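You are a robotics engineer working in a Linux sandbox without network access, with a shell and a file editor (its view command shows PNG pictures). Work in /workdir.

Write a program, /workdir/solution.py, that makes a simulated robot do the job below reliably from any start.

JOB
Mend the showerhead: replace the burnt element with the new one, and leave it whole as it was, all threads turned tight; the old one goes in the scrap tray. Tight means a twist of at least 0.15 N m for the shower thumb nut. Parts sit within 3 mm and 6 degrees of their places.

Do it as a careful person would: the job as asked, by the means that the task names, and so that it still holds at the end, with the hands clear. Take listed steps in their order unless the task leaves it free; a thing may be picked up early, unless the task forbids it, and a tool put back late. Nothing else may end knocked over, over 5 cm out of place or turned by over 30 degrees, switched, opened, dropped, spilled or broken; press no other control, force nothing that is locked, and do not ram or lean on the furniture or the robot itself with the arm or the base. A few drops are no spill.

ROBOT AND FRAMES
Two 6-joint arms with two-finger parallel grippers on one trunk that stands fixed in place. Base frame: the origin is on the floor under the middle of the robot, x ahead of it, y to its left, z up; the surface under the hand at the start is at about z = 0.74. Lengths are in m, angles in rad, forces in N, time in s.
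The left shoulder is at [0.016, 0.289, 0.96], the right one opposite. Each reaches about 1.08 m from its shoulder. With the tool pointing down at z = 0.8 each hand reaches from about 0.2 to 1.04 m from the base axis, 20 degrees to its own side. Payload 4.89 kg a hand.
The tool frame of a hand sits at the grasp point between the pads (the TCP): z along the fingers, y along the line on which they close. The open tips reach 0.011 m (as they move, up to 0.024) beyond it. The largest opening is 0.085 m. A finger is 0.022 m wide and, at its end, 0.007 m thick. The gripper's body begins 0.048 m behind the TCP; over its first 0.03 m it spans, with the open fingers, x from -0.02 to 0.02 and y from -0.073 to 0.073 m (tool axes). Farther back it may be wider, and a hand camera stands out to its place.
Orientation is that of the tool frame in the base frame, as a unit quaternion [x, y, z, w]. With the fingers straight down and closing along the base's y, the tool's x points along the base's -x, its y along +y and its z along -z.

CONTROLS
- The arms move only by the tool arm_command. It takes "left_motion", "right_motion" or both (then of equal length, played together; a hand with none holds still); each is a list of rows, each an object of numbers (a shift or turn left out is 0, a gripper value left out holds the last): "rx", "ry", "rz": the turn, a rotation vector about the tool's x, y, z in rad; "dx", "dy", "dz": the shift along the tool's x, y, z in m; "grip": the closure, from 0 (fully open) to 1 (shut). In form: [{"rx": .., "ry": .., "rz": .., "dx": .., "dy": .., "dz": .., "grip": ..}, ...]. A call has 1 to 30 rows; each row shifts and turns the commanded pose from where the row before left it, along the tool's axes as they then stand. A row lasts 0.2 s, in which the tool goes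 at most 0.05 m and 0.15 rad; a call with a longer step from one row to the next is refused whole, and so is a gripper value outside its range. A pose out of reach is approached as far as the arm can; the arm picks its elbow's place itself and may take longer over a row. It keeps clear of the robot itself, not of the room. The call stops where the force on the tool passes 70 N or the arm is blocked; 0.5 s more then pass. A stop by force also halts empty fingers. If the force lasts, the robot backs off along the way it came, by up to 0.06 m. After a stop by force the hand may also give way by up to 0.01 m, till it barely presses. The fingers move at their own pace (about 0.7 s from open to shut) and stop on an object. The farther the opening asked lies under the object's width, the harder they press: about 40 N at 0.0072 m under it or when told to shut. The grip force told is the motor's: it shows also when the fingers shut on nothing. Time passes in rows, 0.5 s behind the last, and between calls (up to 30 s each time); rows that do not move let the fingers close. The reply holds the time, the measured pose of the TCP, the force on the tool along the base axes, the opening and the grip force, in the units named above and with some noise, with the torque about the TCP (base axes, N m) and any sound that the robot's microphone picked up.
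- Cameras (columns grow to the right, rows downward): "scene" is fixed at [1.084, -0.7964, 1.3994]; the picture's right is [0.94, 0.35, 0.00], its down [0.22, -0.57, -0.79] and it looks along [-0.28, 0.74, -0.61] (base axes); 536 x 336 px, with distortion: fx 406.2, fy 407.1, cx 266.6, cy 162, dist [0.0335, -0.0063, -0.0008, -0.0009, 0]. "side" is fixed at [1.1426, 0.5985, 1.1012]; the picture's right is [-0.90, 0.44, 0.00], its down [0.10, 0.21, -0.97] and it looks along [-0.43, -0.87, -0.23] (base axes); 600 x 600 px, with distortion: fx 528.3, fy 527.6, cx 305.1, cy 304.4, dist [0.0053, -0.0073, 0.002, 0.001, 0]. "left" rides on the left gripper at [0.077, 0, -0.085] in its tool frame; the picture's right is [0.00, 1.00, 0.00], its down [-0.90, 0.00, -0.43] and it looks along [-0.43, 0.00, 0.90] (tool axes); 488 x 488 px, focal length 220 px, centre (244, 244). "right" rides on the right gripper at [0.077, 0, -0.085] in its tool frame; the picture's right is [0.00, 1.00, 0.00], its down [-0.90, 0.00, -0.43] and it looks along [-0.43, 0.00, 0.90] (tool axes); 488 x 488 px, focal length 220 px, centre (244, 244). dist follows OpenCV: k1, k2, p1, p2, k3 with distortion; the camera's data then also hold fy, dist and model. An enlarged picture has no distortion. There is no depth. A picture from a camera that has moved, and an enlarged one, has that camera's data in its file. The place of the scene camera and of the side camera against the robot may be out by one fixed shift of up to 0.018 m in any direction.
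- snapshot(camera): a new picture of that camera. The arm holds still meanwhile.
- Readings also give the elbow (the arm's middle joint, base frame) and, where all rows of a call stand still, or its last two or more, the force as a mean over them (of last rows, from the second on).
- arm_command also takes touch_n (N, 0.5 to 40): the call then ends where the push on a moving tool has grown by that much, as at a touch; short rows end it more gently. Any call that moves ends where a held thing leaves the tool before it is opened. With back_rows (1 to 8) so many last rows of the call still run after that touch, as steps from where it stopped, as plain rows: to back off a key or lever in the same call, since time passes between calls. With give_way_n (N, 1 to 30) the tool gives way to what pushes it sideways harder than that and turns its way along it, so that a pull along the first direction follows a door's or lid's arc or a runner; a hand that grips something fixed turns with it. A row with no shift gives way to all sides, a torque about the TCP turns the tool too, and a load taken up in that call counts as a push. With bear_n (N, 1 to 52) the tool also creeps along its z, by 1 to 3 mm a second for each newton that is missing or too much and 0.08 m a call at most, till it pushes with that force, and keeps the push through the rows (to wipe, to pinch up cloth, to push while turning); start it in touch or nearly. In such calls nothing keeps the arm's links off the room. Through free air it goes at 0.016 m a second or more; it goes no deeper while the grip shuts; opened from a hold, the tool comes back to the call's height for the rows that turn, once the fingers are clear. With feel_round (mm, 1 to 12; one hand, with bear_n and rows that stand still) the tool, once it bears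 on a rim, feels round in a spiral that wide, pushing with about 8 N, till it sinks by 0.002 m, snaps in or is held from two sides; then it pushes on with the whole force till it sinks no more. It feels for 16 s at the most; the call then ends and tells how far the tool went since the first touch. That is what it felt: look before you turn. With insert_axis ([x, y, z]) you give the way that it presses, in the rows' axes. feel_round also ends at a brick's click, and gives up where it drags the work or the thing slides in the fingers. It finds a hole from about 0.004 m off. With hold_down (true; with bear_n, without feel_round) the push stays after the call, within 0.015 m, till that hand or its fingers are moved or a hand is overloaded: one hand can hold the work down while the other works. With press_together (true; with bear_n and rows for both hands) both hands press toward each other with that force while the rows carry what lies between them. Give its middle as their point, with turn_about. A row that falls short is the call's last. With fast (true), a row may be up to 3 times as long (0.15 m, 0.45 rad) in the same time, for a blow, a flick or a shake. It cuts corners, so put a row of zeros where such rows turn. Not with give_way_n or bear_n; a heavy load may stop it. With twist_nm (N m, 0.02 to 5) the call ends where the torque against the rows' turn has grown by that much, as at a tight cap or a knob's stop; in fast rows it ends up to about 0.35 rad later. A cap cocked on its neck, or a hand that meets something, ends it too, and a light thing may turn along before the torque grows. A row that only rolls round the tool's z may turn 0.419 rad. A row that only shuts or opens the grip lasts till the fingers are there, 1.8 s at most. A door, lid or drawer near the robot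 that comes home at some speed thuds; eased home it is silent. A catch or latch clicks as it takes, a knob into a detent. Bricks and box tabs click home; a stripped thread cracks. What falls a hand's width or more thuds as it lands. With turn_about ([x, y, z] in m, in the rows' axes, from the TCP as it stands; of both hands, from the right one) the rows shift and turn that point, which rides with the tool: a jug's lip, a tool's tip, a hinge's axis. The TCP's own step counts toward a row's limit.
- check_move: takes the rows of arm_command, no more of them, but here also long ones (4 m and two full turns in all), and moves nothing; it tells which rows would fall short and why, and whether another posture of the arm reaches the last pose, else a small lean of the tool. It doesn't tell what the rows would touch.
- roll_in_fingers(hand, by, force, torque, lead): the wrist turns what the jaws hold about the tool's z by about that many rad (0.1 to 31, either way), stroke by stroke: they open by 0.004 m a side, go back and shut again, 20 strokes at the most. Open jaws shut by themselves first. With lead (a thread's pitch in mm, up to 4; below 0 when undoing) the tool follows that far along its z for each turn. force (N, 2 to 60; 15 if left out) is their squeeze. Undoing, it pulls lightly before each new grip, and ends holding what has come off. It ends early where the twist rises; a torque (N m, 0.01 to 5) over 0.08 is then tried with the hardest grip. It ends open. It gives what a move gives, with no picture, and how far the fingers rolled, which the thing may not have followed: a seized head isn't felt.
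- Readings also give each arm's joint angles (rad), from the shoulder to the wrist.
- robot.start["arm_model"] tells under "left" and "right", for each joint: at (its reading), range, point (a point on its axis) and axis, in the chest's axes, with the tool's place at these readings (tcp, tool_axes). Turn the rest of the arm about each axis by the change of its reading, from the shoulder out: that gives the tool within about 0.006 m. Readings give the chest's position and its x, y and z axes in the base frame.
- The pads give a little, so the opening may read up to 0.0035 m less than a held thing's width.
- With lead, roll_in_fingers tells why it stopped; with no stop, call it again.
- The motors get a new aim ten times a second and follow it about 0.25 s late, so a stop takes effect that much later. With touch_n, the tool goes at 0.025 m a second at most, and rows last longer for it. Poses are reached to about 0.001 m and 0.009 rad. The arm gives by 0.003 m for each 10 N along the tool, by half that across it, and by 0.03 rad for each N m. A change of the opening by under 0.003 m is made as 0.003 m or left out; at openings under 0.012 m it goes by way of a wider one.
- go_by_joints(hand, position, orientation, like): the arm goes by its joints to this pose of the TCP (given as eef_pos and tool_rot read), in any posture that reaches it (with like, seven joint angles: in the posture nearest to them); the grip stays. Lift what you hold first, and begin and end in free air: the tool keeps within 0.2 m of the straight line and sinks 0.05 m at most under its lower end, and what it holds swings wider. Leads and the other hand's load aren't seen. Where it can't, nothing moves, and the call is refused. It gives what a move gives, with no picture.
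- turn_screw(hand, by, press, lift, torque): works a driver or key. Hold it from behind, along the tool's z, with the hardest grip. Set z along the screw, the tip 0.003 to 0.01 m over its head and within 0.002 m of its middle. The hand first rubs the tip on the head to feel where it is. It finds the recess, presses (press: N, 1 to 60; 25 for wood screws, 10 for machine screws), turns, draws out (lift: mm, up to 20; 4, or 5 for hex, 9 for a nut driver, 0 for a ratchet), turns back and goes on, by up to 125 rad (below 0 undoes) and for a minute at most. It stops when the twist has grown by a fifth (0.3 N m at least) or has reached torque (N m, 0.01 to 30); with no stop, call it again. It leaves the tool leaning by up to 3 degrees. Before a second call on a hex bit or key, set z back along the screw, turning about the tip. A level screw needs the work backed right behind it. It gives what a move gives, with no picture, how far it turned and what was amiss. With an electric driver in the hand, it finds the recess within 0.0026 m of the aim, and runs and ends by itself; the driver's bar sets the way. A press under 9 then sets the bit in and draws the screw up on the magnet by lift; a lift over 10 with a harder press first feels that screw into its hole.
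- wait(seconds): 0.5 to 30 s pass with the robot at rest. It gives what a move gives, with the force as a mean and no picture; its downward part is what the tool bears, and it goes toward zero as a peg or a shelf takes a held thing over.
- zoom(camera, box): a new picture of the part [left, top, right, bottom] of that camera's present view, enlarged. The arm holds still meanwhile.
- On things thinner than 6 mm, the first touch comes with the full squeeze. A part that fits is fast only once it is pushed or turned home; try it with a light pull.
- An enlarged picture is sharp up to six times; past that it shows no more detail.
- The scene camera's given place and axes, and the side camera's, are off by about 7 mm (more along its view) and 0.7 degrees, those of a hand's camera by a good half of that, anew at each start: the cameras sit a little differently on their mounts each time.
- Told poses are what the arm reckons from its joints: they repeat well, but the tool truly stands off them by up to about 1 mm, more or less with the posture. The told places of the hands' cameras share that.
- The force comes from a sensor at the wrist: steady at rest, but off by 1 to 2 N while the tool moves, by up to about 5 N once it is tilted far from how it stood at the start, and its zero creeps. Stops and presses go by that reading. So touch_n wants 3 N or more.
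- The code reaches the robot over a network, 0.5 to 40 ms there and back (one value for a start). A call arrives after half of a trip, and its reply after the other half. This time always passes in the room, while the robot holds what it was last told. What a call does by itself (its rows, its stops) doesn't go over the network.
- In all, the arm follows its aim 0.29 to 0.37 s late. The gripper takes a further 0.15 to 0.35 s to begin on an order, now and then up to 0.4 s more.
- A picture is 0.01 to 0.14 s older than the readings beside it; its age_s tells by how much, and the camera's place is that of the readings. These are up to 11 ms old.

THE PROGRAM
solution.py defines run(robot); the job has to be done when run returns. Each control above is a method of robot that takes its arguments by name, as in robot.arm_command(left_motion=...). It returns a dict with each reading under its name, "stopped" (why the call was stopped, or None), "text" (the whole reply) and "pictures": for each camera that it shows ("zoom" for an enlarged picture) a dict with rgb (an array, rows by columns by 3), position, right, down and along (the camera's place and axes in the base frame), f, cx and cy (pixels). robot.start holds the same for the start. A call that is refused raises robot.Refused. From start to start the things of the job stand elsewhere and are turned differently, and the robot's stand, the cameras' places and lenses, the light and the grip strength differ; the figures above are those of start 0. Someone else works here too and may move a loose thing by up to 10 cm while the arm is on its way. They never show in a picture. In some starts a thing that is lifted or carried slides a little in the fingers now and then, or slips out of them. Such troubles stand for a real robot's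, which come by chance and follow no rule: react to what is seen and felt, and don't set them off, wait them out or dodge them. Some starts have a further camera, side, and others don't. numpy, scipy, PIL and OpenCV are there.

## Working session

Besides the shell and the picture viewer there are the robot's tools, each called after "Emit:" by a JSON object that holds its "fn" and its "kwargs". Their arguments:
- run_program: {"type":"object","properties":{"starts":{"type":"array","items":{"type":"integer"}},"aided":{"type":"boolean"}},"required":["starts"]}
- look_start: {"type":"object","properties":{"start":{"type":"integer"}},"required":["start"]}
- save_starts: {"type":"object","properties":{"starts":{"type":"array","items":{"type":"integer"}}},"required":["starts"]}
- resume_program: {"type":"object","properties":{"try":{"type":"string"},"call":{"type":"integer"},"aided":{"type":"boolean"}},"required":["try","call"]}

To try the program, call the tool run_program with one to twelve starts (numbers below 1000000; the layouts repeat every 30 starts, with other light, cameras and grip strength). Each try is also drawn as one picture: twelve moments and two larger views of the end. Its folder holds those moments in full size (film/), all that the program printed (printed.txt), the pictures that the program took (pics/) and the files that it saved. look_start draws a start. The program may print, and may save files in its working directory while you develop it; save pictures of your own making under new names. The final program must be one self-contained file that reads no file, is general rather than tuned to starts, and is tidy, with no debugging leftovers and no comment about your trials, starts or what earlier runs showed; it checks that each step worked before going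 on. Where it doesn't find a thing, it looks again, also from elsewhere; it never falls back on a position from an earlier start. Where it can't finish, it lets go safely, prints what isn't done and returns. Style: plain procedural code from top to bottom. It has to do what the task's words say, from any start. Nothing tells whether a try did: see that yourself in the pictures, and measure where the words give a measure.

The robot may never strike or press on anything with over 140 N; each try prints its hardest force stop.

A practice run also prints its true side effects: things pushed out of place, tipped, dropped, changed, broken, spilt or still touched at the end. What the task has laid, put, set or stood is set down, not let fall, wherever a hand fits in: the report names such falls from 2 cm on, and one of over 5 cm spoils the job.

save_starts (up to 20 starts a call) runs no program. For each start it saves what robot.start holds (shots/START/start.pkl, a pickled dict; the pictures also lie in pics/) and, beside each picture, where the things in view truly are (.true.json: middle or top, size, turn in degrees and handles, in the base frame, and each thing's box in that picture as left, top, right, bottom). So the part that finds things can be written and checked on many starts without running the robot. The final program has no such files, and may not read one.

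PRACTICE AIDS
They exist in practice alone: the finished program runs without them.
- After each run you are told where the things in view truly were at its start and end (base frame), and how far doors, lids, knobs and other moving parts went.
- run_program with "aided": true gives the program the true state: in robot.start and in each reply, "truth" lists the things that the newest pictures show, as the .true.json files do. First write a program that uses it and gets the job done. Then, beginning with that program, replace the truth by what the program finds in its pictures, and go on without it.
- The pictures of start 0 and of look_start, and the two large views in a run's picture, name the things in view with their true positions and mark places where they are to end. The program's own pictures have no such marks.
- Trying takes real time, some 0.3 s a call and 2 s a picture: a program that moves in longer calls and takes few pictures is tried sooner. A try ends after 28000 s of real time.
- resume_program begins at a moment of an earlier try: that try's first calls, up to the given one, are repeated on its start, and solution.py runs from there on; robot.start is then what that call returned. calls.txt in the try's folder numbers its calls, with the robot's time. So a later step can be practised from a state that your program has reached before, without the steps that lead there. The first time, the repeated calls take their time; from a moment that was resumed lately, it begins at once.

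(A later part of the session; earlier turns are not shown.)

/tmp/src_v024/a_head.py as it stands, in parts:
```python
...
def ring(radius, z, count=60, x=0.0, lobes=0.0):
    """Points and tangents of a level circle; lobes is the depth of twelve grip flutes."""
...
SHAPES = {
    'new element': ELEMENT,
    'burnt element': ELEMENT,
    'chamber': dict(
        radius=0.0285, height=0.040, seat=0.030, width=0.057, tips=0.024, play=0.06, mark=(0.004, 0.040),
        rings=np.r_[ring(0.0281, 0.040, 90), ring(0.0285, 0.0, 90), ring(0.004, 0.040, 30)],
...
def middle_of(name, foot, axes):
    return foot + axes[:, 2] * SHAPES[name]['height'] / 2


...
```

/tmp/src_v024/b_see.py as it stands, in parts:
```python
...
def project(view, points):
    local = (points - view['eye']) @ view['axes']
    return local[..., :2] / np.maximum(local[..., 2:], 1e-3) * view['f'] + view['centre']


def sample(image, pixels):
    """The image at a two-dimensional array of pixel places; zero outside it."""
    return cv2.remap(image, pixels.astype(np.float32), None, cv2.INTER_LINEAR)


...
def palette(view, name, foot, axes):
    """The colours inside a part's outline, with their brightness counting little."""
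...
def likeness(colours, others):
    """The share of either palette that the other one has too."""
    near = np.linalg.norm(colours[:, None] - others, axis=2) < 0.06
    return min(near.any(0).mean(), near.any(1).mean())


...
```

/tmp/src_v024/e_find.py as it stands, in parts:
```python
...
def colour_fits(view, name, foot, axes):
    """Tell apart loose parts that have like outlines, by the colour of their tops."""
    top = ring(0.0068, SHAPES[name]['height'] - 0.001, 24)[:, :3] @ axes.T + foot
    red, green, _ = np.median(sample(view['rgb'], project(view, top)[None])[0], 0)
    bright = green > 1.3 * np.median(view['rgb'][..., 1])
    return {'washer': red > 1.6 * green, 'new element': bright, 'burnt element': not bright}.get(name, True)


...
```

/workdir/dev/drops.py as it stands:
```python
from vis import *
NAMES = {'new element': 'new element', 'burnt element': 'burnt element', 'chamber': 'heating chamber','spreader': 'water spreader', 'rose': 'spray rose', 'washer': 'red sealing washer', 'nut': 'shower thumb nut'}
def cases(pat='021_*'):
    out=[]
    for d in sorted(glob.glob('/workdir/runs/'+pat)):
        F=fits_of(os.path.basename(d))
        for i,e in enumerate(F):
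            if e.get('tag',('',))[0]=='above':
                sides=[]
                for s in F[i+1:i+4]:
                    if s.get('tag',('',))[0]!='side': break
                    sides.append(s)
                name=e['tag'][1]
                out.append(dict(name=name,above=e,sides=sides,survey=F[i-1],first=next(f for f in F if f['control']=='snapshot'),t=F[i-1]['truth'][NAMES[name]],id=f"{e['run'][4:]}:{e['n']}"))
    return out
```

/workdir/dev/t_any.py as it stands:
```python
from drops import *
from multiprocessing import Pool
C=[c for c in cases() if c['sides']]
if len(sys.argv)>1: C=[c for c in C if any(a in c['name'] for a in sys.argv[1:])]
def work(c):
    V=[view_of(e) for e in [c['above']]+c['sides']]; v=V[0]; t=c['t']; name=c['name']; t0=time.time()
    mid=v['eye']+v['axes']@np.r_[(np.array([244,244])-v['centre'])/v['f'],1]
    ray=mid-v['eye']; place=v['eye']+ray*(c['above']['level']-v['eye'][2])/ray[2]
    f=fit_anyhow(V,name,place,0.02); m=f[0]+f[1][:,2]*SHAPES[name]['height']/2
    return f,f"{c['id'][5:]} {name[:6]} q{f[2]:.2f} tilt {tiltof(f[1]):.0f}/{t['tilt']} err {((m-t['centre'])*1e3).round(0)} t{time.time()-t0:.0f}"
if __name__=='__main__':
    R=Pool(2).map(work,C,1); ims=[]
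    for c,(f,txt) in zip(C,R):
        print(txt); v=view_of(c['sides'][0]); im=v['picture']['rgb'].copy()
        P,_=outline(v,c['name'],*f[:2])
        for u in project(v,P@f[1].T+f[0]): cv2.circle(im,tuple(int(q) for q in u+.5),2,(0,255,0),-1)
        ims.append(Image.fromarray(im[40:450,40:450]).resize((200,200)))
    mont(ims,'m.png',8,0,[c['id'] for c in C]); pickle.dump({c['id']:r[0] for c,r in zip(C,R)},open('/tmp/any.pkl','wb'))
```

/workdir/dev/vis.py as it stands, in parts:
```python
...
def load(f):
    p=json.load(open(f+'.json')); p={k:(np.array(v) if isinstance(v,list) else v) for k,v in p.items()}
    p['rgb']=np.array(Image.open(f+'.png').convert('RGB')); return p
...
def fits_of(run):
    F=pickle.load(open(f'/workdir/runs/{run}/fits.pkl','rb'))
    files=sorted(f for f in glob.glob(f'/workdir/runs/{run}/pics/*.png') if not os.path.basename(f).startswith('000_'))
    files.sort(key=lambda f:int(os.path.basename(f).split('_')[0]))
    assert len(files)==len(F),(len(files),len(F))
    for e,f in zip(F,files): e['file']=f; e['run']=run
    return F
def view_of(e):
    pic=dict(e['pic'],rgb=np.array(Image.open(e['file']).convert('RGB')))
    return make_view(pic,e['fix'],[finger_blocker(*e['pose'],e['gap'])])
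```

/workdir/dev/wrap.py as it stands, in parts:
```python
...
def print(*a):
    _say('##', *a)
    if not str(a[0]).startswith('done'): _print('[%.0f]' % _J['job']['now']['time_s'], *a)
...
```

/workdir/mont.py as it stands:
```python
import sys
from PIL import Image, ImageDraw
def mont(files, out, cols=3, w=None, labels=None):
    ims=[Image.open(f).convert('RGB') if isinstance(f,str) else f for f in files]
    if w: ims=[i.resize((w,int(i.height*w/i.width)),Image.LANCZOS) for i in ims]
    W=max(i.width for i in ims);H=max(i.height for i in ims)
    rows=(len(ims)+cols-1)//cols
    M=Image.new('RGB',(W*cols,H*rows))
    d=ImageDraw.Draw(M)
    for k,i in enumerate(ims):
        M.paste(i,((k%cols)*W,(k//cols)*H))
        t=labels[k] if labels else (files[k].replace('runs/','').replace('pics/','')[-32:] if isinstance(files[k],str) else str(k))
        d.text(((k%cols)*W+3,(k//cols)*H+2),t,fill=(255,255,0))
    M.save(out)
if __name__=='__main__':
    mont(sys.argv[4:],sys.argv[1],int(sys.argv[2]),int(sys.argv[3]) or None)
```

View /workdir/start0/pics/000_scene.png

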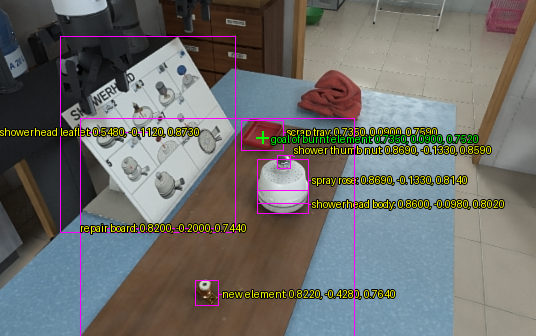

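```bash
cd /workdir; for r in runs/024_start*; do echo $r; grep "^W" $r/printed.txt | cut -c1-120; done
```

```text
runs/024_start10
W A [1.8 0. ] [2.1 0.1] land 10.5 10.5 gap 22.8 tilt 48 0.843
runs/024_start12
W A [1.8 0. ] [1.8 0.2] land 10.1 10.1 gap 22.4 tilt 36 0.845
W C [1.3 0. ] [1.4 0.5] land 9.3 -0.9 gap 17.2 tilt 40 0.844
W A [-1.8  0. ] [-1.   0.5] land 4.6 4.6 gap 21.6 tilt 47 0.846
W B [-1.3  0. ] [-1.4  0.2] land 9.5 0.6 gap 18.4 tilt 46 0.843
runs/024_start41
W A [1.3 0. ] [1.4 0.2] land 9.9 9.9 gap 22.8 tilt 45 0.844
W B [1.3 0. ] [1.5 0.4] land 9.9 0.5 gap 17.5 tilt 46 0.843
W C [1.3 0. ] [1.3 0.4] land 9.3 -0.4 gap 17.5 tilt 41 0.845
W A [-1.8  0. ] [-1.8  0.1] land 9.8 9.8 gap 17.5 tilt 40 0.845
runs/024_start6
W A [1.8 0. ] [ 1.5 -0.1] land 10.3 10.3 gap 21.7 tilt 44 0.843
W B [1.8 0. ] [ 1.7 -0.1] land 9.9 0.7 gap 17.5 tilt 90 0.842
W C [1.3 0. ] [1.6 0.1] land 9.4 -0.4 gap 17.5 tilt 45 0.843
W A [-1.3  0. ] [-1.2 -0.2] land 9.9 9.9 gap 17.5 tilt 46 0.843
runs/024_start8
W A [1.8 0. ] [ 1.3 -0.2] land 9.6 9.6 gap 21.2 tilt 0 0.846
W B [1.8 0. ] [ 1.4 -0.3] land 9.3 0.7 gap 21.2 tilt 0 0.846
W C [1.3 0. ] [1.  0.1] land 0.1 -0.2 gap 21.2 tilt 0 0.846
W A [-1.3  0. ] [-1.1 -0.2] land -0.3 -0.3 gap 21.2 tilt 0 0.846
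W B [-1.3  0. ] [-1.  -0.6] land -0.1 1.8 gap 21.2 tilt 0 0.846
W C [-1.3  0. ] [-1.3  0.1] land 10.3 -0.6 gap 21.2 tilt 45 0.843
W A [0.  1.3] [0.4 0.9] land 10.2 10.2 gap 17.7 tilt 44 0.843
W B [0.  1.8] [0.4 1.7] land 0.8 1.2 gap 21.5 tilt 44 0.843
W C [0.  1.3] [0.1 1.6] land 0.7 -0.8 gap 21.5 tilt 48 0.843
W A [ 0.  -1.3] [-0.3 -1.3] land -0.1 -0.1 gap 18.0 tilt 46 0.843
W B [ 0.  -1.3] [-0.4 -0.4] land 5.0 1.3 gap 21.2 tilt 0 0.846
W C [ 0.  -1.8] [ 0.4 -2. ] land 10.4 -0.4 gap 21.2 tilt 45 0.843
W B [0. 0.] [ 0.1 -0.5] land -0.1 0.4 gap 21.2 tilt 0 0.846
W C [0. 0.] [ 0. -0.] land -0.1 -0.6 gap 21.2 tilt 0 0.846
runs/024_start9
W A [1.8 0. ] [1.4 0. ] land 9.2 9.2 gap 22.1 tilt 0 0.846
W B [1.3 0. ] [1.1 0. ] land 9.0 1.4 gap 22.3 tilt 0 0.846
W C [1.8 0. ] [1.6 0.4] land 10.5 -0.6 gap 22.1 tilt 0 0.846
W A [-1.8  0. ] [-1.8 -0. ] land 10.4 10.4 gap 21.2 tilt 46 0.843
W B [-1.3  0. ] [-1.7  0.1] land 9.3 1.1 gap 17.7 tilt 51 0.843
W C [-1.3  0. ] [-1.4  0.4] land 10.3 -0.9 gap 17.3 tilt 50 0.843
W B [0.  1.3] [0.2 1.3] land 9.6 0.8 gap 17.3 tilt 24 0.845
W C [0.  1.8] [0.3 2. ] land 3.2 -0.5 gap 21.6 tilt 49 0.843
W A [ 0.  -1.3] [-0.  -0.5] land 4.2 4.2 gap 17.7 tilt 41 0.843
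W B [ 0.  -1.8] [-0.2 -1.3] land -0.3 0.9 gap 21.6 tilt 38 0.844
W C [ 0.  -1.3] [-0.2 -0.6] land 0.0 -0.3 gap 21.6 tilt 34 0.844
W A [0. 0.] [0.7 0.1] land 2.0 2.0 gap 22.1 tilt 47 0.843
W B [0. 0.] [-0.   0.4] land -0.2 1.8 gap 21.6 tilt 45 0.843
W C [0. 0.] [0.4 0.3] land -0.1 -0.5 gap 21.6 tilt 43 0.843
```

```bash
cd /workdir; export PYTHONPATH=$PYTHONPATH:/workdir:/workdir/dev; python3 - <<'E'
from vis import *
import collections
for run in sorted(os.listdir('runs')):
    if not run.startswith('024'): continue
    F=fits_of(run); n=0; good=0; ex=[]
    for e in F:
        for f in e['fits']:
            if f['name']=='washer' and f['result'][0][2]<.76 and f['result'][2]>.45:
                t=e['truth'].get('red sealing washer')
                err=np.linalg.norm(f['result'][0][:2]-t['centre'][:2]) if t else 9
                if err>.002 or t['tilt']>3:
                    n+=1; c=colour_fits(view_of(e),'washer',*f['result'][:2]); good+=c
                    if c: ex.append((e['n'],round(f['result'][2],2),round(err,4),t and t['tilt']))
    print(run,n,good,ex[:8])
E
```

```text
024_start10 42 0 []
024_start12 39 0 []
024_start41 42 0 []
024_start6 42 0 []
024_start8 9 0 []
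024_start9 9 0 []
```

```bash
cd /workdir; cat dev/t_tip.py; tail -60 runs/024_start9/log.txt | cut -c1-220
```

```text
from vis import *
for r in sorted(os.path.basename(d) for d in glob.glob('runs/02[023]_*')):
    F=fits_of(r); out=[]
    for e in F:
        if e['fits'] and e['fits'][0]['name']=='rose' and (.015<e['gap']<.021 or .027<e['gap']<.031) and e['fits'][0]['result'][0][2]<e['level']+.035 and e['pose'][0][2]<.92 and e['fits'][0]['result'][2]>.45:
            b=np.r_[e['fits'][0]['result'][0][:2],e['level']]; t=rod_tip(view_of(e),b); out.append('%s%s'%('W' if e['gap']<.022 else 'N',None if t is None else ((t-b)[:2]*1e3).round(1)))
    print(r,*out)
 751.4 c592 arm 1 r [ 766.5 -118.1  903.5] [-90.   -0.1] F [ 0.  -0.1 -0.6] Mz 0.02 gap 0.0412 f 0.0
 752.2 c594 go_ 0 r [ 766.4 -117.9  903.6] [-90.   0.] F [ 0.1 -0.1 -0.6] Mz 0.03 gap 0.0412 f 0.1
 752.2 c595   fit rose q 0.94 [ 766.9 -117.5  782.1] moved [ 0.7 -0.3  0. ] yaw -13.2 tilt 0.0 err [ 0.9 -0.5  0.1] yaw 122 tilt 0 t 0.1
 752.2 c596   fit washer q 0.55 [ 767.4 -119.6  846.1] moved [ 0.5 -2.1  0. ] yaw 0.1 tilt 0.0 err [ 1.4 -3.6  2.1] yaw 13 tilt 34 t 0.1
 753.4 c597 arm 1 r [ 766.4 -117.9  903.6] [-90.   0.] F [ 0.  -0.1 -0.5] Mz 0.04 gap 0.0412 f 0.0
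 754.2 c598 go_ 0 r [ 767.3 -119.4  903.5] [-90.   0.] F [-0.1  0.2 -0.7] Mz 0.02 gap 0.0412 f 0.1
 755.1 c599 arm 1 r [ 767.6 -119.6  877.8] [-90.   0.] F [-0.2 -0.2  0. ] Mz 0.03 gap 0.0412 f 0.0
 756.1 c600 arm 2 touch_n r [ 767.7 -119.4  871.6] [-90.   0.] F [-0.3  0.   0.5] Mz 0.05 gap 0.0412 f 0.0
 757.6 c601 arm 1 r [ 767.6 -119.4  871.2] [-90.   0.] F [-0.4 -0.3  0.6] Mz 0.05 gap 0.0221 f 42.6
 758.8 c602 arm 3 r [ 767.2 -119.6  903. ] [-90.   0.] F [ 0.  -0.2 -0.7] Mz 0.02 gap 0.0221 f 42.2
 759.9 c603 arm 2 r [ 766.6 -194.2  903. ] [-90.   0.] F [-0.1  0.5  0. ] Mz 0.02 gap 0.0221 f 42.7
 760.7 c604 go_ 0 r [ 766.7 -194.6  902.8] [-90.   0.] F [-0.4  0.3 -0.1] Mz 0.03 gap 0.0221 f 43.1
 760.7 c605   fit rose q 1.00 [ 766.5 -117.3  782.1] moved [-0.4  0.2  0. ] yaw -13.2 tilt 0.0 err [ 0.5 -0.3  0.1] yaw 122 tilt 0 t 0.1
 761.9 c607 arm 2 r [ 766.2 -117.1  903.2] [-90.   0.] F [-0.1 -0.8  0.1] Mz 0.03 gap 0.0221 f 42.6
 762.7 c608 go_ 0 r [ 766.2 -117.1  903.1] [-90.   0.] F [-0.2 -0.7  0. ] Mz 0.03 gap 0.0221 f 42.9
 763.6 c609 arm 1 r [ 766.2 -117.1  903.1] [-90.   0.] F [-0.2 -0.6 -0.2] Mz 0.03 gap 0.0221 f 42.8
 766.5 c610 arm 11 touch_n r [ 766.9 -117.1  873.5] [-90.   0.] F [ 0.6 -0.3  0.7] Mz 0.04 gap 0.0221 f 42.7 stopped in row 11 (right hand): the force on the tool changed by as much as was asked; the commanded pose now l
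 767.8 c611 arm 2 touch_n r [ 767.3 -117.2  873.2] [-90.   0.] F [ 1.  -0.5  0.6] Mz 0.04 gap 0.0221 f 42.7 stopped in row 2 (right hand): the force on the tool changed by as much as was asked; the commanded pose now lie
 769.1 c612 arm 1 r [ 767.3 -117.2  873.2] [-90.   0.] F [0.3 0.  0.4] Mz 0.03 gap 0.0416 f 0.0
 769.9 c613 arm 1 r [ 766.8 -117.5  902.5] [-90.   0.] F [-0.3  0.1 -0.7] Mz 0.03 gap 0.0416 f 0.1
 770.8 c615 go_ 0 r [ 766.7 -117.3  902.8] [-90.   0.] F [ 0.   0.3 -0.7] Mz 0.02 gap 0.0416 f 0.0
 770.8 c616   fit rose q 0.91 [ 766.7 -117.6  782.1] moved [ 0.2 -0.3  0. ] yaw -13.2 tilt 0.0 err [ 0.7 -0.6  0.1] yaw 122 tilt 0 t 0.1
 770.8 c617   fit washer q 0.63 [ 767.  -116.6  846.1] moved [0.3 1.  0. ] yaw 0.0 tilt 0.0 err [-0.  -1.6  3.1] yaw 11 tilt 47 t 0.1
 772.0 c618 arm 1 r [ 766.7 -117.3  902.9] [-90.   0.] F [ 0.1  0.2 -0.8] Mz 0.03 gap 0.0416 f 0.0
 772.9 c619 go_ 0 r [ 766.7 -117.3  902.8] [-90.   0.] F [-0.1  0.  -0.8] Mz 0.03 gap 0.0416 f 0.1
 773.7 c620 arm 1 r [ 767.3 -116.5  877.5] [-90.   0.] F [ 0.3 -0.2  0.2] Mz 0.03 gap 0.0416 f 0.1
 774.8 c621 arm 2 touch_n r [ 767.3 -116.3  871.7] [-90.   0.] F [-0.4 -0.2  0.3] Mz 0.02 gap 0.0416 f 0.0
 776.2 c622 arm 1 r [ 767.1 -116.4  871.7] [-90.   0.] F [-1.3 -0.6  2.4] Mz 0.03 gap 0.0216 f 42.2
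 777.4 c623 arm 3 r [ 766.8 -116.5  903.1] [-90.   0.] F [ 0.3  0.  -0.6] Mz 0.02 gap 0.0216 f 43.4
 778.5 c624 arm 2 r [ 766.7 -194.1  903. ] [-90.   0.] F [0.2 0.4 0. ] Mz 0.01 gap 0.0216 f 42.6
 779.3 c625 go_ 0 r [ 766.8 -194.4  902.7] [-90.   0.] F [ 0.4  0.6 -0.3] Mz 0.01 gap 0.0216 f 42.2
 779.3 c626   fit rose q 1.00 [ 766.5 -117.3  782.1] moved [-0.3  0.3  0. ] yaw -13.2 tilt 0.0 err [ 0.5 -0.3  0.1] yaw 122 tilt 0 t 0.1
 780.5 c628 arm 2 r [ 766.6 -116.9  903. ] [-90.   0.] F [ 0.4 -0.5 -0.5] Mz 0.02 gap 0.0216 f 43.1
 781.4 c629 go_ 0 r [ 766.6 -117.1  903.1] [-90.   0.] F [ 0.3 -0.4 -0.2] Mz 0.02 gap 0.0216 f 42.9
 782.2 c630 arm 1 r [ 766.5 -117.1  903.1] [-90.   0.] F [ 0.2 -0.5 -0.1] Mz 0.01 gap 0.0216 f 42.9
 785.0 c631 arm 11 touch_n r [ 766.5 -116.9  871.5] [-90.   0.] F [ 0.4 -0.2  1.4] Mz 0.03 gap 0.0216 f 42.6
 786.7 c632 arm 1 r [ 766.6 -116.9  871.5] [-90.   0.] F [-0.2  0.   0.1] Mz 0.03 gap 0.0244 f 0.0
 787.7 c633 arm 2 touch_n r [ 766.8 -116.8  873.5] [-90.   0.] F [ 0.3 -0.2  0. ] Mz 0.02 gap 0.0244 f 0.1
 789.0 c634 arm 1 r [ 766.9 -116.8  873.5] [-90.   0.] F [ 0.3 -0.2 -0.2] Mz 0.02 gap 0.0412 f 0.1
 789.8 c635 arm 1 r [ 766.6 -117.1  903.9] [-90.   0.] F [ 0.2 -0.1 -0.5] Mz 0.02 gap 0.0412 f 0.0
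 790.7 c637 go_ 0 r [ 766.5 -117.1  902.6] [-90.   0.] F [-0.2 -0.3 -0.2] Mz 0.02 gap 0.0412 f 0.1
 790.7 c638   fit rose q 0.93 [ 766.6 -117.5  782.1] moved [ 0.1 -0.2  0. ] yaw -13.2 tilt 0.0 err [ 0.6 -0.5  0.1] yaw 122 tilt 0 t 0.0
 790.7 c639   fit washer q 0.57 [ 766.8 -117.4  846.1] moved [0.2 0.1 0. ] yaw -0.1 tilt 0.0 err [ 0.8 -2.4  3.1] yaw 13 tilt 45 t 0.1
 791.9 c640 arm 1 r [ 766.5 -117.1  902.7] [-90.   0.] F [ 0.1 -0.1 -0.3] Mz 0.02 gap 0.0412 f 0.2
 792.7 c641 go_ 0 r [ 766.5 -117.1  902.7] [-90.   0.] F [ 0.  -0.4 -0.5] Mz 0.02 gap 0.0412 f 0.1
 793.6 c642 arm 1 r [ 767.  -117.7  877.2] [-90.   0.] F [-0.1  0.   0. ] Mz 0.04 gap 0.0412 f 0.1
 794.6 c643 arm 2 touch_n r [ 767.  -117.3  871.2] [-90.   0.] F [ 0.5 -0.1  0.1] Mz 0.03 gap 0.0412 f 0.1
 796.1 c644 arm 1 r [ 767.  -117.3  871.3] [-90.   0.] F [ 0.4 -0.1  0.1] Mz 0.03 gap 0.0216 f 43.1
 797.3 c645 arm 3 r [ 766.8 -117.4  903.2] [-90.   0.] F [ 0.  -0.3 -0.5] Mz 0.03 gap 0.0216 f 43.3
 798.4 c646 arm 2 r [ 765.9 -194.4  903.4] [-90.   0.] F [ 0.   0.3 -0.1] Mz 0.02 gap 0.0216 f 42.9
 799.2 c647 go_ 0 r [ 766.  -194.7  903.1] [-90.   0.] F [ 0.2  0.3 -0.2] Mz 0.01 gap 0.0216 f 43.0
 799.2 c648   fit rose q 1.00 [ 766.2 -117.5  782.1] moved [-0.4  0.1  0. ] yaw -13.2 tilt 0.0 err [ 0.2 -0.5  0.1] yaw 122 tilt 0 t 0.1
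 800.5 c650 arm 2 r [ 766.2 -117.3  902.9] [-90.   0.] F [-0.1 -0.6 -0.2] Mz 0.02 gap 0.0216 f 43.4
 801.4 c651 go_ 0 r [ 766.2 -117.4  903. ] [-90.   0.] F [-0.3 -0.7  0. ] Mz 0.02 gap 0.0216 f 42.6
 802.2 c652 arm 1 r [ 766.2 -117.4  903. ] [-90.   0.] F [-0.2 -0.4 -0.1] Mz 0.01 gap 0.0216 f 42.6
 805.0 c653 arm 11 touch_n r [ 766.6 -117.2  871.2] [-90.   0.] F [ 1.1 -0.5  2. ] Mz 0.03 gap 0.0216 f 43.2
 806.6 c654 arm 1 r [ 766.4 -117.3  870.8] [-90.   0.] F [0.  0.1 1.4] Mz 0.04 gap 0.0221 f 0.4
 807.4 c655 arm 1 touch_n r [ 766.4 -117.3  870.8] [-90.   0.] F [0.3 0.1 1.3] Mz 0.04 gap 0.0221 f 0.1
 808.6 c656 arm 1 r [ 766.4 -117.3  870.7] [-90.   0.] F [ 0.  -0.3 -0.2] Mz 0.03 gap 0.0412 f 0.0
 809.5 c657 arm 1 r [ 766.5 -117.5  902.8] [-90.   0.] F [-0.1 -0.2 -0.5] Mz 0.01 gap 0.0412 f 0.0
```

```bash
cd /workdir; grep -h -A1 "anyhow" runs/024_start*/log.txt | grep -v "^--" | paste - - | awk '{$1="";print}' | sed 's/mid \[[^]]*\]//' | cut -c1-140 | sort -k5,5 -r | awk 'NR%3==0' | head -70; cat dev/t_like.py; cat dev/t_false.py
```

```text
 likeness 0.83 383.5 c278 anyhow washer q 0.61  tilt 90 err [ 0.6 -0.4 -0.6] tilt 90 t 8
 likeness 0.45 295.1 c229 anyhow washer q 0.58  tilt 48 err [ 0.2 -0.4 0.5] tilt 46 t 9
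 likeness 0.10 798.8 c566 anyhow washer q 0.41  tilt 22 err [-133.5 -47.4 -79.2] tilt 46 t 20
 likeness 0.08 5147.8 c2793 anyhow washer q 0.41  tilt 22 err [-133.5 -47.3 -78.8] tilt 46 t 16
 likeness 0.08 3038.6 c1681 anyhow washer q 0.40  tilt 20 err [-133.4 -47.4 -79.8] tilt 46 t 19
 likeness 0.06 684.1 c514 anyhow washer q 0.39  tilt 18 err [-133.5 -47.4 -78.7] tilt 46 t 20
 likeness 0.06 2466.6 c1406 anyhow washer q 0.41  tilt 23 err [-133.5 -47. -79.7] tilt 46 t 20
 likeness 0.05 3479.1 c1901 anyhow washer q 0.41  tilt 19 err [-133.7 -47.4 -79.3] tilt 46 t 20
 likeness 0.04 5040.4 c2741 anyhow washer q 0.41  tilt 19 err [-133.4 -47.3 -79.8] tilt 46 t 20
 likeness 0.01 951.3 c653 anyhow washer q 0.35  tilt 75 err [ 46.2 51.4 -96.2] tilt 45 t 22
 likeness 0.00 984.8 c642 anyhow washer q 0.39  tilt 85 err [ -0.4 68.9 -86.3] tilt 46 t 21
 likeness 0.00 923.1 c618 anyhow washer q 0.41  tilt 24 err [-133.5 -48. -79. ] tilt 46 t 20
 likeness 0.00 883.5 c625 anyhow washer q 0.35  tilt 90 err [ 49.7 51.4 -72.7] tilt 45 t 20
 likeness 0.00 824.5 c601 anyhow washer q 0.43  tilt 25 err [-116.8 -42.7 -79.2] tilt 45 t 19
 likeness 0.00 768.0 c573 anyhow washer q 0.28  tilt 79 err [ 3.9 -48.8 -41.1] tilt 45 t 10
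 likeness 0.00 713.9 c526 anyhow washer q 0.26  tilt 71 err [-152.1 347.8 -75.5] tilt 46 t 19
 likeness 0.00 5307.7 c2869 anyhow washer q 0.40  tilt 80 err [ 5.6 67.4 -89.6] tilt 46 t 16
 likeness 0.00 5230.2 c2833 anyhow washer q 0.28  tilt 97 err [-150. 347.6 -94.6] tilt 46 t 15
 likeness 0.00 5124.1 c2777 anyhow washer q 0.39  tilt 46 err [ 5.2 1.1 -14.3] tilt 46 t 7
 likeness 0.00 5024.5 c2729 anyhow washer q 0.66  tilt 49 err [ 0.2 -0.5 0.3] tilt 46 t 6
 likeness 0.00 4879.1 c2634 anyhow washer q 0.34  tilt 91 err [-230.2 339.6 -88.1] tilt 46 t 16
 likeness 0.00 4794.5 c2594 anyhow washer q 0.35  tilt 81 err [ 6.7 69.8 -77.8] tilt 46 t 18
 likeness 0.00 4698.0 c2542 anyhow washer q 0.40  tilt 85 err [ -0.4 68.8 -86.2] tilt 46 t 16
 likeness 0.00 4516.4 c2423 anyhow washer q 0.36  tilt 84 err [ -9. 67.1 -87.2] tilt 46 t 15
 likeness 0.00 4446.1 c2387 anyhow washer q 0.28  tilt 96 err [-149.5 347.1 -96.4] tilt 46 t 14
 likeness 0.00 4326.9 c2331 anyhow washer q 0.36  tilt 55 err [ 6.3 1.4 -15.3] tilt 46 t 9
 likeness 0.00 4221.4 c2283 anyhow washer q 0.66  tilt 48 err [ 0.1 -0.4 0.5] tilt 46 t 7
 likeness 0.00 4066.3 c2188 anyhow washer q 0.32  tilt 89 err [-230.5 341.4 -95.3] tilt 46 t 18
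 likeness 0.00 3970.3 c2148 anyhow washer q 0.39  tilt 88 err [ 4.6 70.2 -80.1] tilt 46 t 21
 likeness 0.00 3856.6 c2096 anyhow washer q 0.38  tilt 79 err [ 0.4 69.1 -87. ] tilt 46 t 21
 likeness 0.00 3780.9 c2060 anyhow washer q 0.66  tilt 49 err [ 0.1 -0.3 0.5] tilt 46 t 7
 likeness 0.00 3627.1 c1965 anyhow washer q 0.32  tilt 90 err [-230.3 339.4 -91.7] tilt 46 t 18
 likeness 0.00 3536.2 c1925 anyhow washer q 0.36  tilt 98 err [ 6.5 70.3 -76.9] tilt 46 t 20
 likeness 0.00 3453.7 c1885 anyhow washer q 0.30  tilt 74 err [ 8. -0. -13.6] tilt 46 t 9
 likeness 0.00 3346.2 c1837 anyhow washer q 0.67  tilt 48 err [ 0.3 -0.5 0.1] tilt 46 t 8
 likeness 0.00 3193.5 c1745 anyhow washer q 0.34  tilt 88 err [-230.3 338.7 -94.6] tilt 46 t 18
 likeness 0.00 3097.5 c1705 anyhow washer q 0.39  tilt 88 err [ 4.6 70.5 -78.6] tilt 46 t 23
 likeness 0.00 2983.5 c1653 anyhow washer q 0.40  tilt 84 err [ -0.5 69.1 -86.6] tilt 46 t 20
 likeness 0.00 2803.3 c1546 anyhow washer q 0.22  tilt 28 err [ 44. -20.6 -52.3] tilt 46 t 19
 likeness 0.00 2705.2 c1510 anyhow washer q 0.40  tilt 19 err [-133.3 -47.7 -79.8] tilt 46 t 22
 likeness 0.00 2615.2 c1470 anyhow washer q 0.36  tilt 82 err [ -9. 67.1 -86.2] tilt 46 t 19
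 likeness 0.00 2497.2 c1418 anyhow washer q 0.29  tilt 91 err [-212.1 361.3 -90.6] tilt 46 t 20
 likeness 0.00 2285.0 c1299 anyhow washer q 0.32  tilt 90 err [-230.3 340.3 -90.8] tilt 46 t 19
 likeness 0.00 2186.8 c1259 anyhow washer q 0.34  tilt 97 err [ 6.5 70.7 -75.5] tilt 46 t 23
 likeness 0.00 2068.4 c1207 anyhow washer q 0.39  tilt 84 err [ -0.6 69.1 -86.7] tilt 46 t 21
 likeness 0.00 1890.7 c1100 anyhow washer q 0.26  tilt 81 err [ 52.8 5.9 -32.3] tilt 46 t 20
 likeness 0.00 1802.4 c1064 anyhow washer q 0.40  tilt 24 err [-133.6 -47.4 -78.9] tilt 46 t 19
 likeness 0.00 1708.3 c1024 anyhow washer q 0.35  tilt 82 err [ -9.1 67. -85.7] tilt 46 t 18
 likeness 0.00 1596.0 c972 anyhow washer q 0.28  tilt 70 err [-151.5 345.3 -76.9] tilt 46 t 19
 likeness 0.00 1419.3 c865 anyhow washer q 0.40  tilt 85 err [ -0.6 69.1 -86.5] tilt 46 t 21
 likeness 0.00 1331.9 c829 anyhow washer q 0.28  tilt 96 err [-149.6 347.3 -96. ] tilt 46 t 19
 likeness 0.00 1215.6 c773 anyhow washer q 0.31  tilt 73 err [ 8. 3. -13.9] tilt 46 t 8
 likeness 0.00 1084.7 c736 anyhow washer q 0.64  tilt 46 err [ 0.2 -0.3 0.4] tilt 45 t 7
 c514 arm 2 r [ 717.5 -318.1 957.7] [-90. 0.1] F [0. 0. 0.] Mz 0.0 gap 0.0853 f 0.1 648.7 c525 anyhow washer q 0.43  tilt 24 err [-116.5 -41
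 c400 anyhow washer q 0.64  tilt 48 err [-0.6 -0.8 -0.6] tilt 48 t 5 569.2 likeness 0.69
 c1500 anyhow washer q 0.64  tilt 48 err [0.1 0.1 0.9] tilt 46 t 8 2708.5 likeness 0.08
 c871 anyhow washer q 0.63  tilt 48 err [-0.4 -1. -0.5] tilt 48 t 4 1228.3 likeness 0.72
 c634 anyhow washer q 0.63  tilt 48 err [-0.4 -0.9 -0.3] tilt 48 t 6 896.5 likeness 0.71
 c321 anyhow washer q 0.63  tilt 48 err [-0.5 -0.7 -0.5] tilt 48 t 5 461.2 likeness 0.79
 c2360 anyhow washer q 0.63  tilt 43 err [1.3 0.1 0. ] tilt 40 t 5 4458.7 likeness 0.01
 c1519 anyhow washer q 0.63  tilt 44 err [ 1.3 -0. 0.1] tilt 40 t 8 2767.1 likeness 0.01
 c1105 anyhow washer q 0.63  tilt 48 err [-0.3 -0.7 -0.7] tilt 48 t 5 1549.7 likeness 0.81
 c947 anyhow washer q 0.62  tilt 48 err [-0.4 -0.8 -0.7] tilt 48 t 5 1331.2 likeness 0.71
 c792 anyhow washer q 0.62  tilt 49 err [-0.6 -0.8 -0.5] tilt 48 t 6 1118.7 likeness 0.71
 c2320 anyhow washer q 0.62  tilt 49 err [ 0.5 -0. 0.8] tilt 46 t 8 4350.5 likeness 0.07
 c686 anyhow washer q 0.61  tilt 48 err [0.4 0. 1. ] tilt 46 t 8 1061.1 likeness 0.06
 c255 anyhow washer q 0.59  tilt 38 err [-0.8 0.4 1.2] tilt 36 t 6 370.1 likeness 0.69
 c385 anyhow washer q 0.56  tilt 48 err [0.1 0. 0.5] tilt 47 t 9 528.3 likeness 0.82
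 c791 anyhow washer q 0.41  tilt 7 err [ -46.8 -154.3 -78.8] tilt 40 t 18 1303.2 likeness 0.00
 c2580 anyhow washer q 0.41  tilt 26 err [ -47.1 -154.4 -78. ] tilt 40 t 16 4839.4 likeness 0.00
from drops import *
def palette(view, name, foot, axes):
    inner = np.concatenate([ring(share * radius, z, 12)[:, :3] for radius, bottom, top in SHAPES[name]['solid']
                            for z in np.linspace(bottom, top, 5)[1:-1] for share in (0.5, 0.85)])
    shade = np.log(sample(cv2.GaussianBlur(view['rgb'], (0, 0), 1.5), project(view, inner @ axes.T + foot)[None])[0] + 20)
    return shade - 0.8 * shade.mean(1, keepdims=True)
def likeness(a,b,d=.08):
    near=np.linalg.norm(a[:,None]-b,axis=2)<d
    return min(near.any(0).mean(),near.any(1).mean())
if __name__=='__main__':
    print(open('dev/t_any.py').read())
# fits of the wrong part / empty places -> /tmp/false.pkl
from drops import *
from multiprocessing import Pool
cv2.setNumThreads(1)
def ref_of(run,name,F):
    for e in F:
        for f in e['fits']:
            if f['name']==name and f['result'][2]>.45: return (e,f['result'][:2])
jobs=[]
F=fits_of('022_start2'); G=[i for i,e in enumerate(F) if 'any' in e]
for i in G[:4]+[G[10]]:
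    for name in ['nut','new element','burnt element','chamber','spreader','washer']:
        jobs.append(dict(id='022:%d'%F[i]['n'],E=F[i:i+4],name=name,place=F[i]['any']['place'],ref=ref_of('',name,F),true=name=='new element' and i==G[10]))
for k,c in enumerate(c for c in cases() if c['sides']):
    F=fits_of(c['above']['run']); v=view_of(c['above'])
    mid=v['eye']+v['axes']@np.r_[(np.array([244,244])-v['centre'])/v['f'],1]; ray=mid-v['eye']; place=v['eye']+ray*(c['above']['level']-v['eye'][2])/ray[2]
    others=[n for n in ['nut','new element','burnt element','chamber','spreader','washer'] if n!=c['name'] and ref_of('',n,F)]
    for name in [c['name'],others[k%len(others)]]:
        jobs.append(dict(id=c['id'],E=[c['above']]+c['sides'],name=name,place=place,ref=ref_of('',name,F),true=name==c['name'],there=c['name']))
def work(j):
    return dict(j,fit=fit_anyhow([view_of(e) for e in j['E']],j['name'],j['place'],0.025))
if __name__=='__main__':
    print(len(jobs)); pickle.dump(Pool(2).map(work,jobs,1),open('/tmp/false.pkl','wb'))
```

```bash
cd /workdir; export PYTHONPATH=$PYTHONPATH:/workdir:/workdir/dev; cat > dev/t_like3.py <<'E'
from vis import *
ims=[];lab=[];cases=[]
for run in ['024_start41','024_start12','024_start6','024_start9','024_start10','024_start8']:
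    F=fits_of(run); ref=None; done=set()
    for i,e in enumerate(F):
        for f in e['fits']:
            if f['name']=='washer' and f['result'][2]>.7 and e['gap']>.03 and colour_fits(view_of(e),'washer',*f['result'][:2]): ref=(e,f['result'][:2])
        if 'any' in e and ref:
            t=e['truth'].get('red sealing washer'); r=e['any']['result']
            true=bool(t) and np.linalg.norm(middle_of('washer',*r[:2])-t['centre'])<.004
            key=(ref[0]['n'],true,tuple((r[0]/.02).round()))
            if key in done: continue
            done.add(key)
            cases.append(dict(id=f"{run}:{e['n']}",E=F[i:i+4],name='washer',ref=ref,true=true,fit=r))
            if true:
                P=np.concatenate([palette(view_of(x),'washer',*r[:2]) for x in F[i:i+4]]); R=palette(view_of(ref[0]),'washer',*ref[1])
                L=likeness(P,R); print(run,e['n'],'%.2f'%L,np.median(P,0),np.median(R,0))
                if L<.35 and len(ims)<10:
                    for x in [ref[0]]+F[i:i+4]: ims.append(Image.fromarray(view_of(x)['picture']['rgb']).resize((244,244))); lab.append(str(x['n']))
pickle.dump(cases,open('/tmp/false2.pkl','wb')); print(len(cases))
mont(ims,'m.png',5,0,lab)
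E
python3 dev/t_like3.py
```

```text
024_start41 157 0.81 [1.4798 0.6751 0.5439] [1.3685 0.6667 0.5782]
024_start41 258 0.73 [1.4851 0.6679 0.531 ] [1.4756 0.6833 0.5901]
024_start41 359 0.80 [1.4878 0.6741 0.538 ] [1.4853 0.6904 0.5971]
024_start41 470 0.04 [1.4118 0.6315 0.5149] [1.4941 0.7012 0.6051]
024_start41 2188 0.06 [1.4121 0.6372 0.5108] [1.4941 0.7012 0.6051]
024_start12 246 0.69 [1.4779 0.6869 0.54  ] [1.3836 0.6876 0.5603]
024_start12 376 0.54 [1.464  0.6732 0.5146] [1.5504 0.7056 0.5343]
024_start12 481 0.12 [1.4611 0.6453 0.4543] [1.5511 0.7076 0.5373]
024_start6 157 0.83 [1.5105 0.6577 0.4695] [1.4132 0.6311 0.471 ]
024_start6 269 0.70 [1.4573 0.6309 0.4638] [1.4825 0.6493 0.4989]
024_start6 383 0.73 [1.5051 0.6518 0.4593] [1.487  0.653  0.5006]
024_start6 493 0.06 [1.3935 0.5947 0.4335] [1.4898 0.6559 0.5029]
024_start9 220 0.92 [1.4185 0.6133 0.4442] [1.3967 0.644  0.5179]
024_start9 323 0.39 [1.426  0.6244 0.4724] [1.4866 0.6552 0.4926]
024_start9 427 0.36 [1.4157 0.6244 0.4675] [1.4895 0.6581 0.4875]
024_start10 154 0.74 [1.4669 0.6549 0.5246] [1.3755 0.6475 0.5412]
024_start8 281 0.88 [1.5205 0.642  0.4757] [1.5013 0.6769 0.5362]
024_start8 727 0.45 [1.5818 0.7093 0.5675] [1.5065 0.6796 0.5442]
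85
```

View /workdir/m.png

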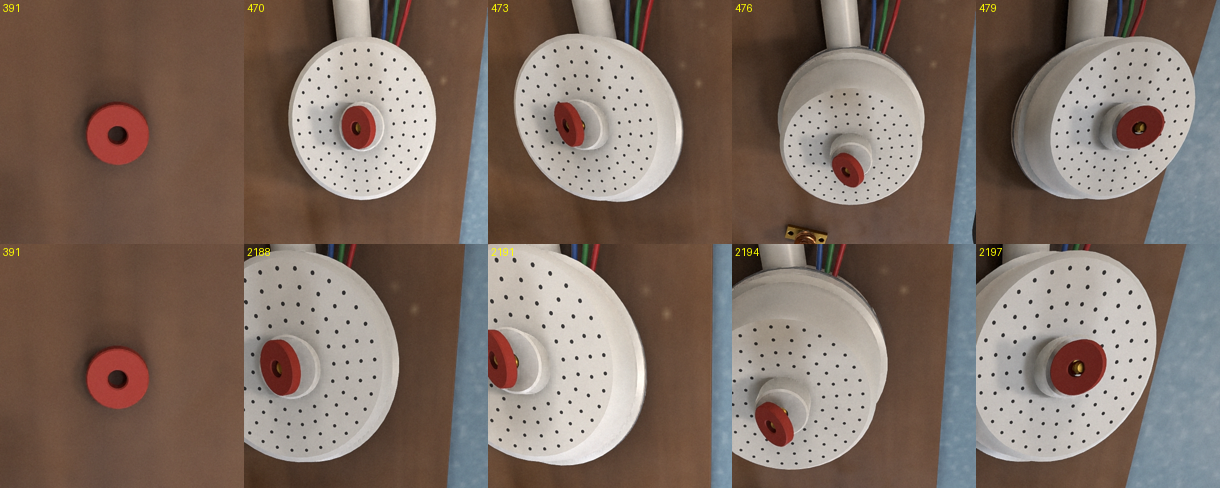

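```bash
cd /workdir; export PYTHONPATH=$PYTHONPATH:/workdir:/workdir/dev; cat > dev/t_like4.py <<'E'
from vis import *
R=[j for j in pickle.load(open('/tmp/false.pkl','rb'))+pickle.load(open('/tmp/false2.pkl','rb')) if j['ref']]
NAMES = {'new element': 'new element', 'burnt element': 'burnt element', 'chamber': 'heating chamber','spreader': 'water spreader', 'rose': 'spray rose', 'washer': 'red sealing washer', 'nut': 'shower thumb nut'}
def raw(view,name,foot,axes):
    inner = np.concatenate([ring(share * radius, z, 12)[:, :3] for radius, bottom, top in SHAPES[name]['solid'] for z in np.linspace(bottom, top, 5)[1:-1] for share in (0.5, 0.85)])
    return sample(cv2.GaussianBlur(view['rgb'], (0, 0), 1.5), project(view, inner @ axes.T + foot)[None])[0]
for j in R:
    j['R']=raw(view_of(j['ref'][0]),j['name'],*j['ref'][1]); j['P']=np.concatenate([raw(view_of(e),j['name'],*j['fit'][:2]) for e in j['E']])
    t=j['E'][0]['truth'].get(NAMES[j['name']]); j['ok']=bool(t) and np.linalg.norm(middle_of(j['name'],*j['fit'][:2])-t['centre'])<.006
print(len(R),sum(j['ok'] for j in R))
for off in (20,8):
  for w in (.8,.9,.95,1):
    for d in (.05,.06,.08,.1):
        def pal(x): s=np.log(x+off); return s-w*s.mean(1,keepdims=True)
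        L=[]
        for j in R:
            near=np.linalg.norm(pal(j['P'])[:,None]-pal(j['R']),axis=2)<d; L.append(min(near.any(0).mean(),near.any(1).mean()))
        L=np.array(L); ok=np.array([j['ok'] for j in R]); q=np.array([j['fit'][2] for j in R])
        print(off,w,d,'true low',np.sort(L[ok])[:5].round(2),'false high',' '.join('%s/%s:%.2f(q%.2f)'%(R[i]['name'][:3],R[i].get('there','')[:3],L[i],q[i]) for i in np.argsort(-L*(~ok)*(q>.2))[:5]))
E
python3 dev/t_like4.py
```

```text
159 42
20 0.8 0.05 true low [0.02 0.04 0.04 0.05 0.11] false high new/:0.72(q0.33) nut/:0.42(q0.39) was/:0.38(q0.41) nut/:0.36(q0.20) nut/:0.26(q0.22)
20 0.8 0.06 true low [0.04 0.06 0.06 0.07 0.12] false high new/:0.73(q0.33) was/:0.51(q0.41) nut/:0.49(q0.39) nut/:0.42(q0.20) nut/:0.29(q0.22)
20 0.8 0.08 true low [0.09 0.12 0.12 0.16 0.18] false high new/:0.74(q0.33) nut/:0.62(q0.39) was/:0.57(q0.41) nut/:0.56(q0.20) nut/:0.36(q0.22)
20 0.8 0.1 true low [0.16 0.2  0.28 0.32 0.39] false high new/:0.75(q0.33) nut/:0.67(q0.39) nut/:0.67(q0.20) was/:0.66(q0.41) nut/:0.43(q0.22)
20 0.9 0.05 true low [0.07 0.09 0.1  0.19 0.23] false high new/:0.72(q0.33) was/:0.61(q0.41) nut/:0.54(q0.39) nut/:0.40(q0.20) nut/:0.32(q0.22)
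20 0.9 0.06 true low [0.15 0.23 0.29 0.32 0.49] false high new/:0.73(q0.33) nut/:0.64(q0.39) was/:0.62(q0.41) nut/:0.50(q0.20) nut/:0.43(q0.22)
20 0.9 0.08 true low [0.53 0.67 0.7  0.74 0.78] false high cha/:0.78(q0.24) nut/:0.76(q0.39) new/:0.75(q0.33) was/:0.67(q0.41) nut/:0.65(q0.20)
20 0.9 0.1 true low [0.66 0.78 0.83 0.86 0.86] false high cha/:0.97(q0.24) nut/:0.93(q0.39) new/:0.76(q0.33) nut/:0.76(q0.20) was/:0.70(q0.41)
20 0.95 0.05 true low [0.46 0.52 0.56 0.66 0.75] false high nut/:0.76(q0.39) new/:0.74(q0.33) was/:0.64(q0.41) cha/:0.53(q0.24) nut/:0.49(q0.20)
20 0.95 0.06 true low [0.54 0.56 0.62 0.76 0.8 ] false high nut/:0.83(q0.39) cha/:0.78(q0.24) new/:0.74(q0.33) was/:0.66(q0.41) nut/:0.57(q0.20)
20 0.95 0.08 true low [0.67 0.75 0.79 0.83 0.85] false high cha/:0.97(q0.24) nut/:0.92(q0.39) new/:0.76(q0.33) nut/:0.76(q0.20) was/:0.70(q0.41)
20 0.95 0.1 true low [0.81 0.87 0.89 0.89 0.89] false high nut/:0.99(q0.39) cha/:0.98(q0.24) nut/:0.83(q0.20) nut/:0.81(q0.22) new/:0.78(q0.33)
20 1 0.05 true low [0.5  0.55 0.62 0.71 0.75] false high nut/:0.88(q0.39) new/bur:0.81(q0.30) bur/:0.80(q0.33) new/:0.75(q0.33) cha/:0.73(q0.24)
20 1 0.06 true low [0.58 0.59 0.67 0.77 0.83] false high nut/:0.90(q0.39) cha/:0.87(q0.24) new/bur:0.81(q0.30) bur/:0.81(q0.33) new/:0.75(q0.33)
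20 1 0.08 true low [0.77 0.8  0.81 0.84 0.85] false high cha/:0.98(q0.24) nut/:0.96(q0.39) nut/:0.83(q0.20) new/bur:0.83(q0.30) bur/:0.81(q0.33)
20 1 0.1 true low [0.83 0.87 0.89 0.89 0.89] false high nut/:0.99(q0.39) cha/:0.98(q0.24) nut/:0.86(q0.20) nut/:0.86(q0.22) new/bur:0.84(q0.30)
8 0.8 0.05 true low [0.02 0.02 0.02 0.02 0.07] false high new/:0.72(q0.33) nut/:0.39(q0.39) was/:0.37(q0.41) nut/:0.29(q0.20) nut/:0.21(q0.22)
8 0.8 0.06 true low [0.02 0.03 0.04 0.04 0.09] false high new/:0.72(q0.33) was/:0.50(q0.41) nut/:0.43(q0.39) nut/:0.40(q0.20) nut/:0.28(q0.22)
8 0.8 0.08 true low [0.05 0.06 0.06 0.08 0.14] false high new/:0.73(q0.33) nut/:0.56(q0.39) was/:0.54(q0.41) nut/:0.46(q0.20) nut/:0.31(q0.22)
8 0.8 0.1 true low [0.09 0.1  0.13 0.16 0.16] false high new/:0.74(q0.33) was/:0.64(q0.41) nut/:0.62(q0.39) nut/:0.60(q0.20) nut/:0.39(q0.22)
8 0.9 0.05 true low [0.03 0.05 0.06 0.06 0.14] false high new/:0.72(q0.33) was/:0.57(q0.41) nut/:0.49(q0.39) nut/:0.39(q0.20) nut/:0.28(q0.22)
8 0.9 0.06 true low [0.05 0.06 0.08 0.11 0.18] false high new/:0.72(q0.33) was/:0.61(q0.41) nut/:0.58(q0.39) nut/:0.44(q0.20) nut/:0.33(q0.22)
8 0.9 0.08 true low [0.28 0.3  0.32 0.37 0.39] false high new/:0.74(q0.33) nut/:0.71(q0.39) was/:0.64(q0.41) nut/:0.54(q0.20) cha/:0.49(q0.24)
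8 0.9 0.1 true low [0.54 0.55 0.56 0.74 0.75] false high cha/:0.96(q0.24) nut/:0.82(q0.39) new/:0.75(q0.33) nut/:0.68(q0.20) was/:0.68(q0.41)
8 0.95 0.05 true low [0.22 0.26 0.41 0.45 0.51] false high new/:0.72(q0.33) nut/:0.64(q0.39) was/:0.62(q0.41) nut/:0.42(q0.20) cha/:0.39(q0.24)
8 0.95 0.06 true low [0.31 0.35 0.53 0.6  0.69] false high new/:0.74(q0.33) nut/:0.72(q0.39) cha/:0.69(q0.24) was/:0.64(q0.41) nut/:0.51(q0.20)
8 0.95 0.08 true low [0.45 0.53 0.6  0.78 0.81] false high cha/:0.94(q0.24) nut/:0.86(q0.39) new/:0.74(q0.33) was/:0.65(q0.41) nut/:0.62(q0.20)
8 0.95 0.1 true low [0.66 0.68 0.85 0.86 0.87] false high cha/:0.97(q0.24) nut/:0.93(q0.39) new/:0.76(q0.33) nut/:0.76(q0.20) nut/:0.74(q0.22)
8 1 0.05 true low [0.31 0.38 0.54 0.6  0.64] false high nut/:0.78(q0.39) new/:0.74(q0.33) cha/:0.71(q0.24) bur/:0.70(q0.36) bur/:0.67(q0.33)
8 1 0.06 true low [0.36 0.48 0.56 0.69 0.73] false high nut/:0.85(q0.39) new/bur:0.83(q0.30) cha/:0.82(q0.24) new/:0.74(q0.33) bur/:0.70(q0.36)
8 1 0.08 true low [0.48 0.58 0.67 0.82 0.84] false high cha/:0.97(q0.24) nut/:0.90(q0.39) new/bur:0.84(q0.30) new/:0.75(q0.33) nut/:0.75(q0.20)
8 1 0.1 true low [0.69 0.72 0.87 0.88 0.88] false high cha/:0.98(q0.24) nut/:0.97(q0.39) new/bur:0.84(q0.30) nut/:0.82(q0.20) nut/:0.79(q0.22)
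```

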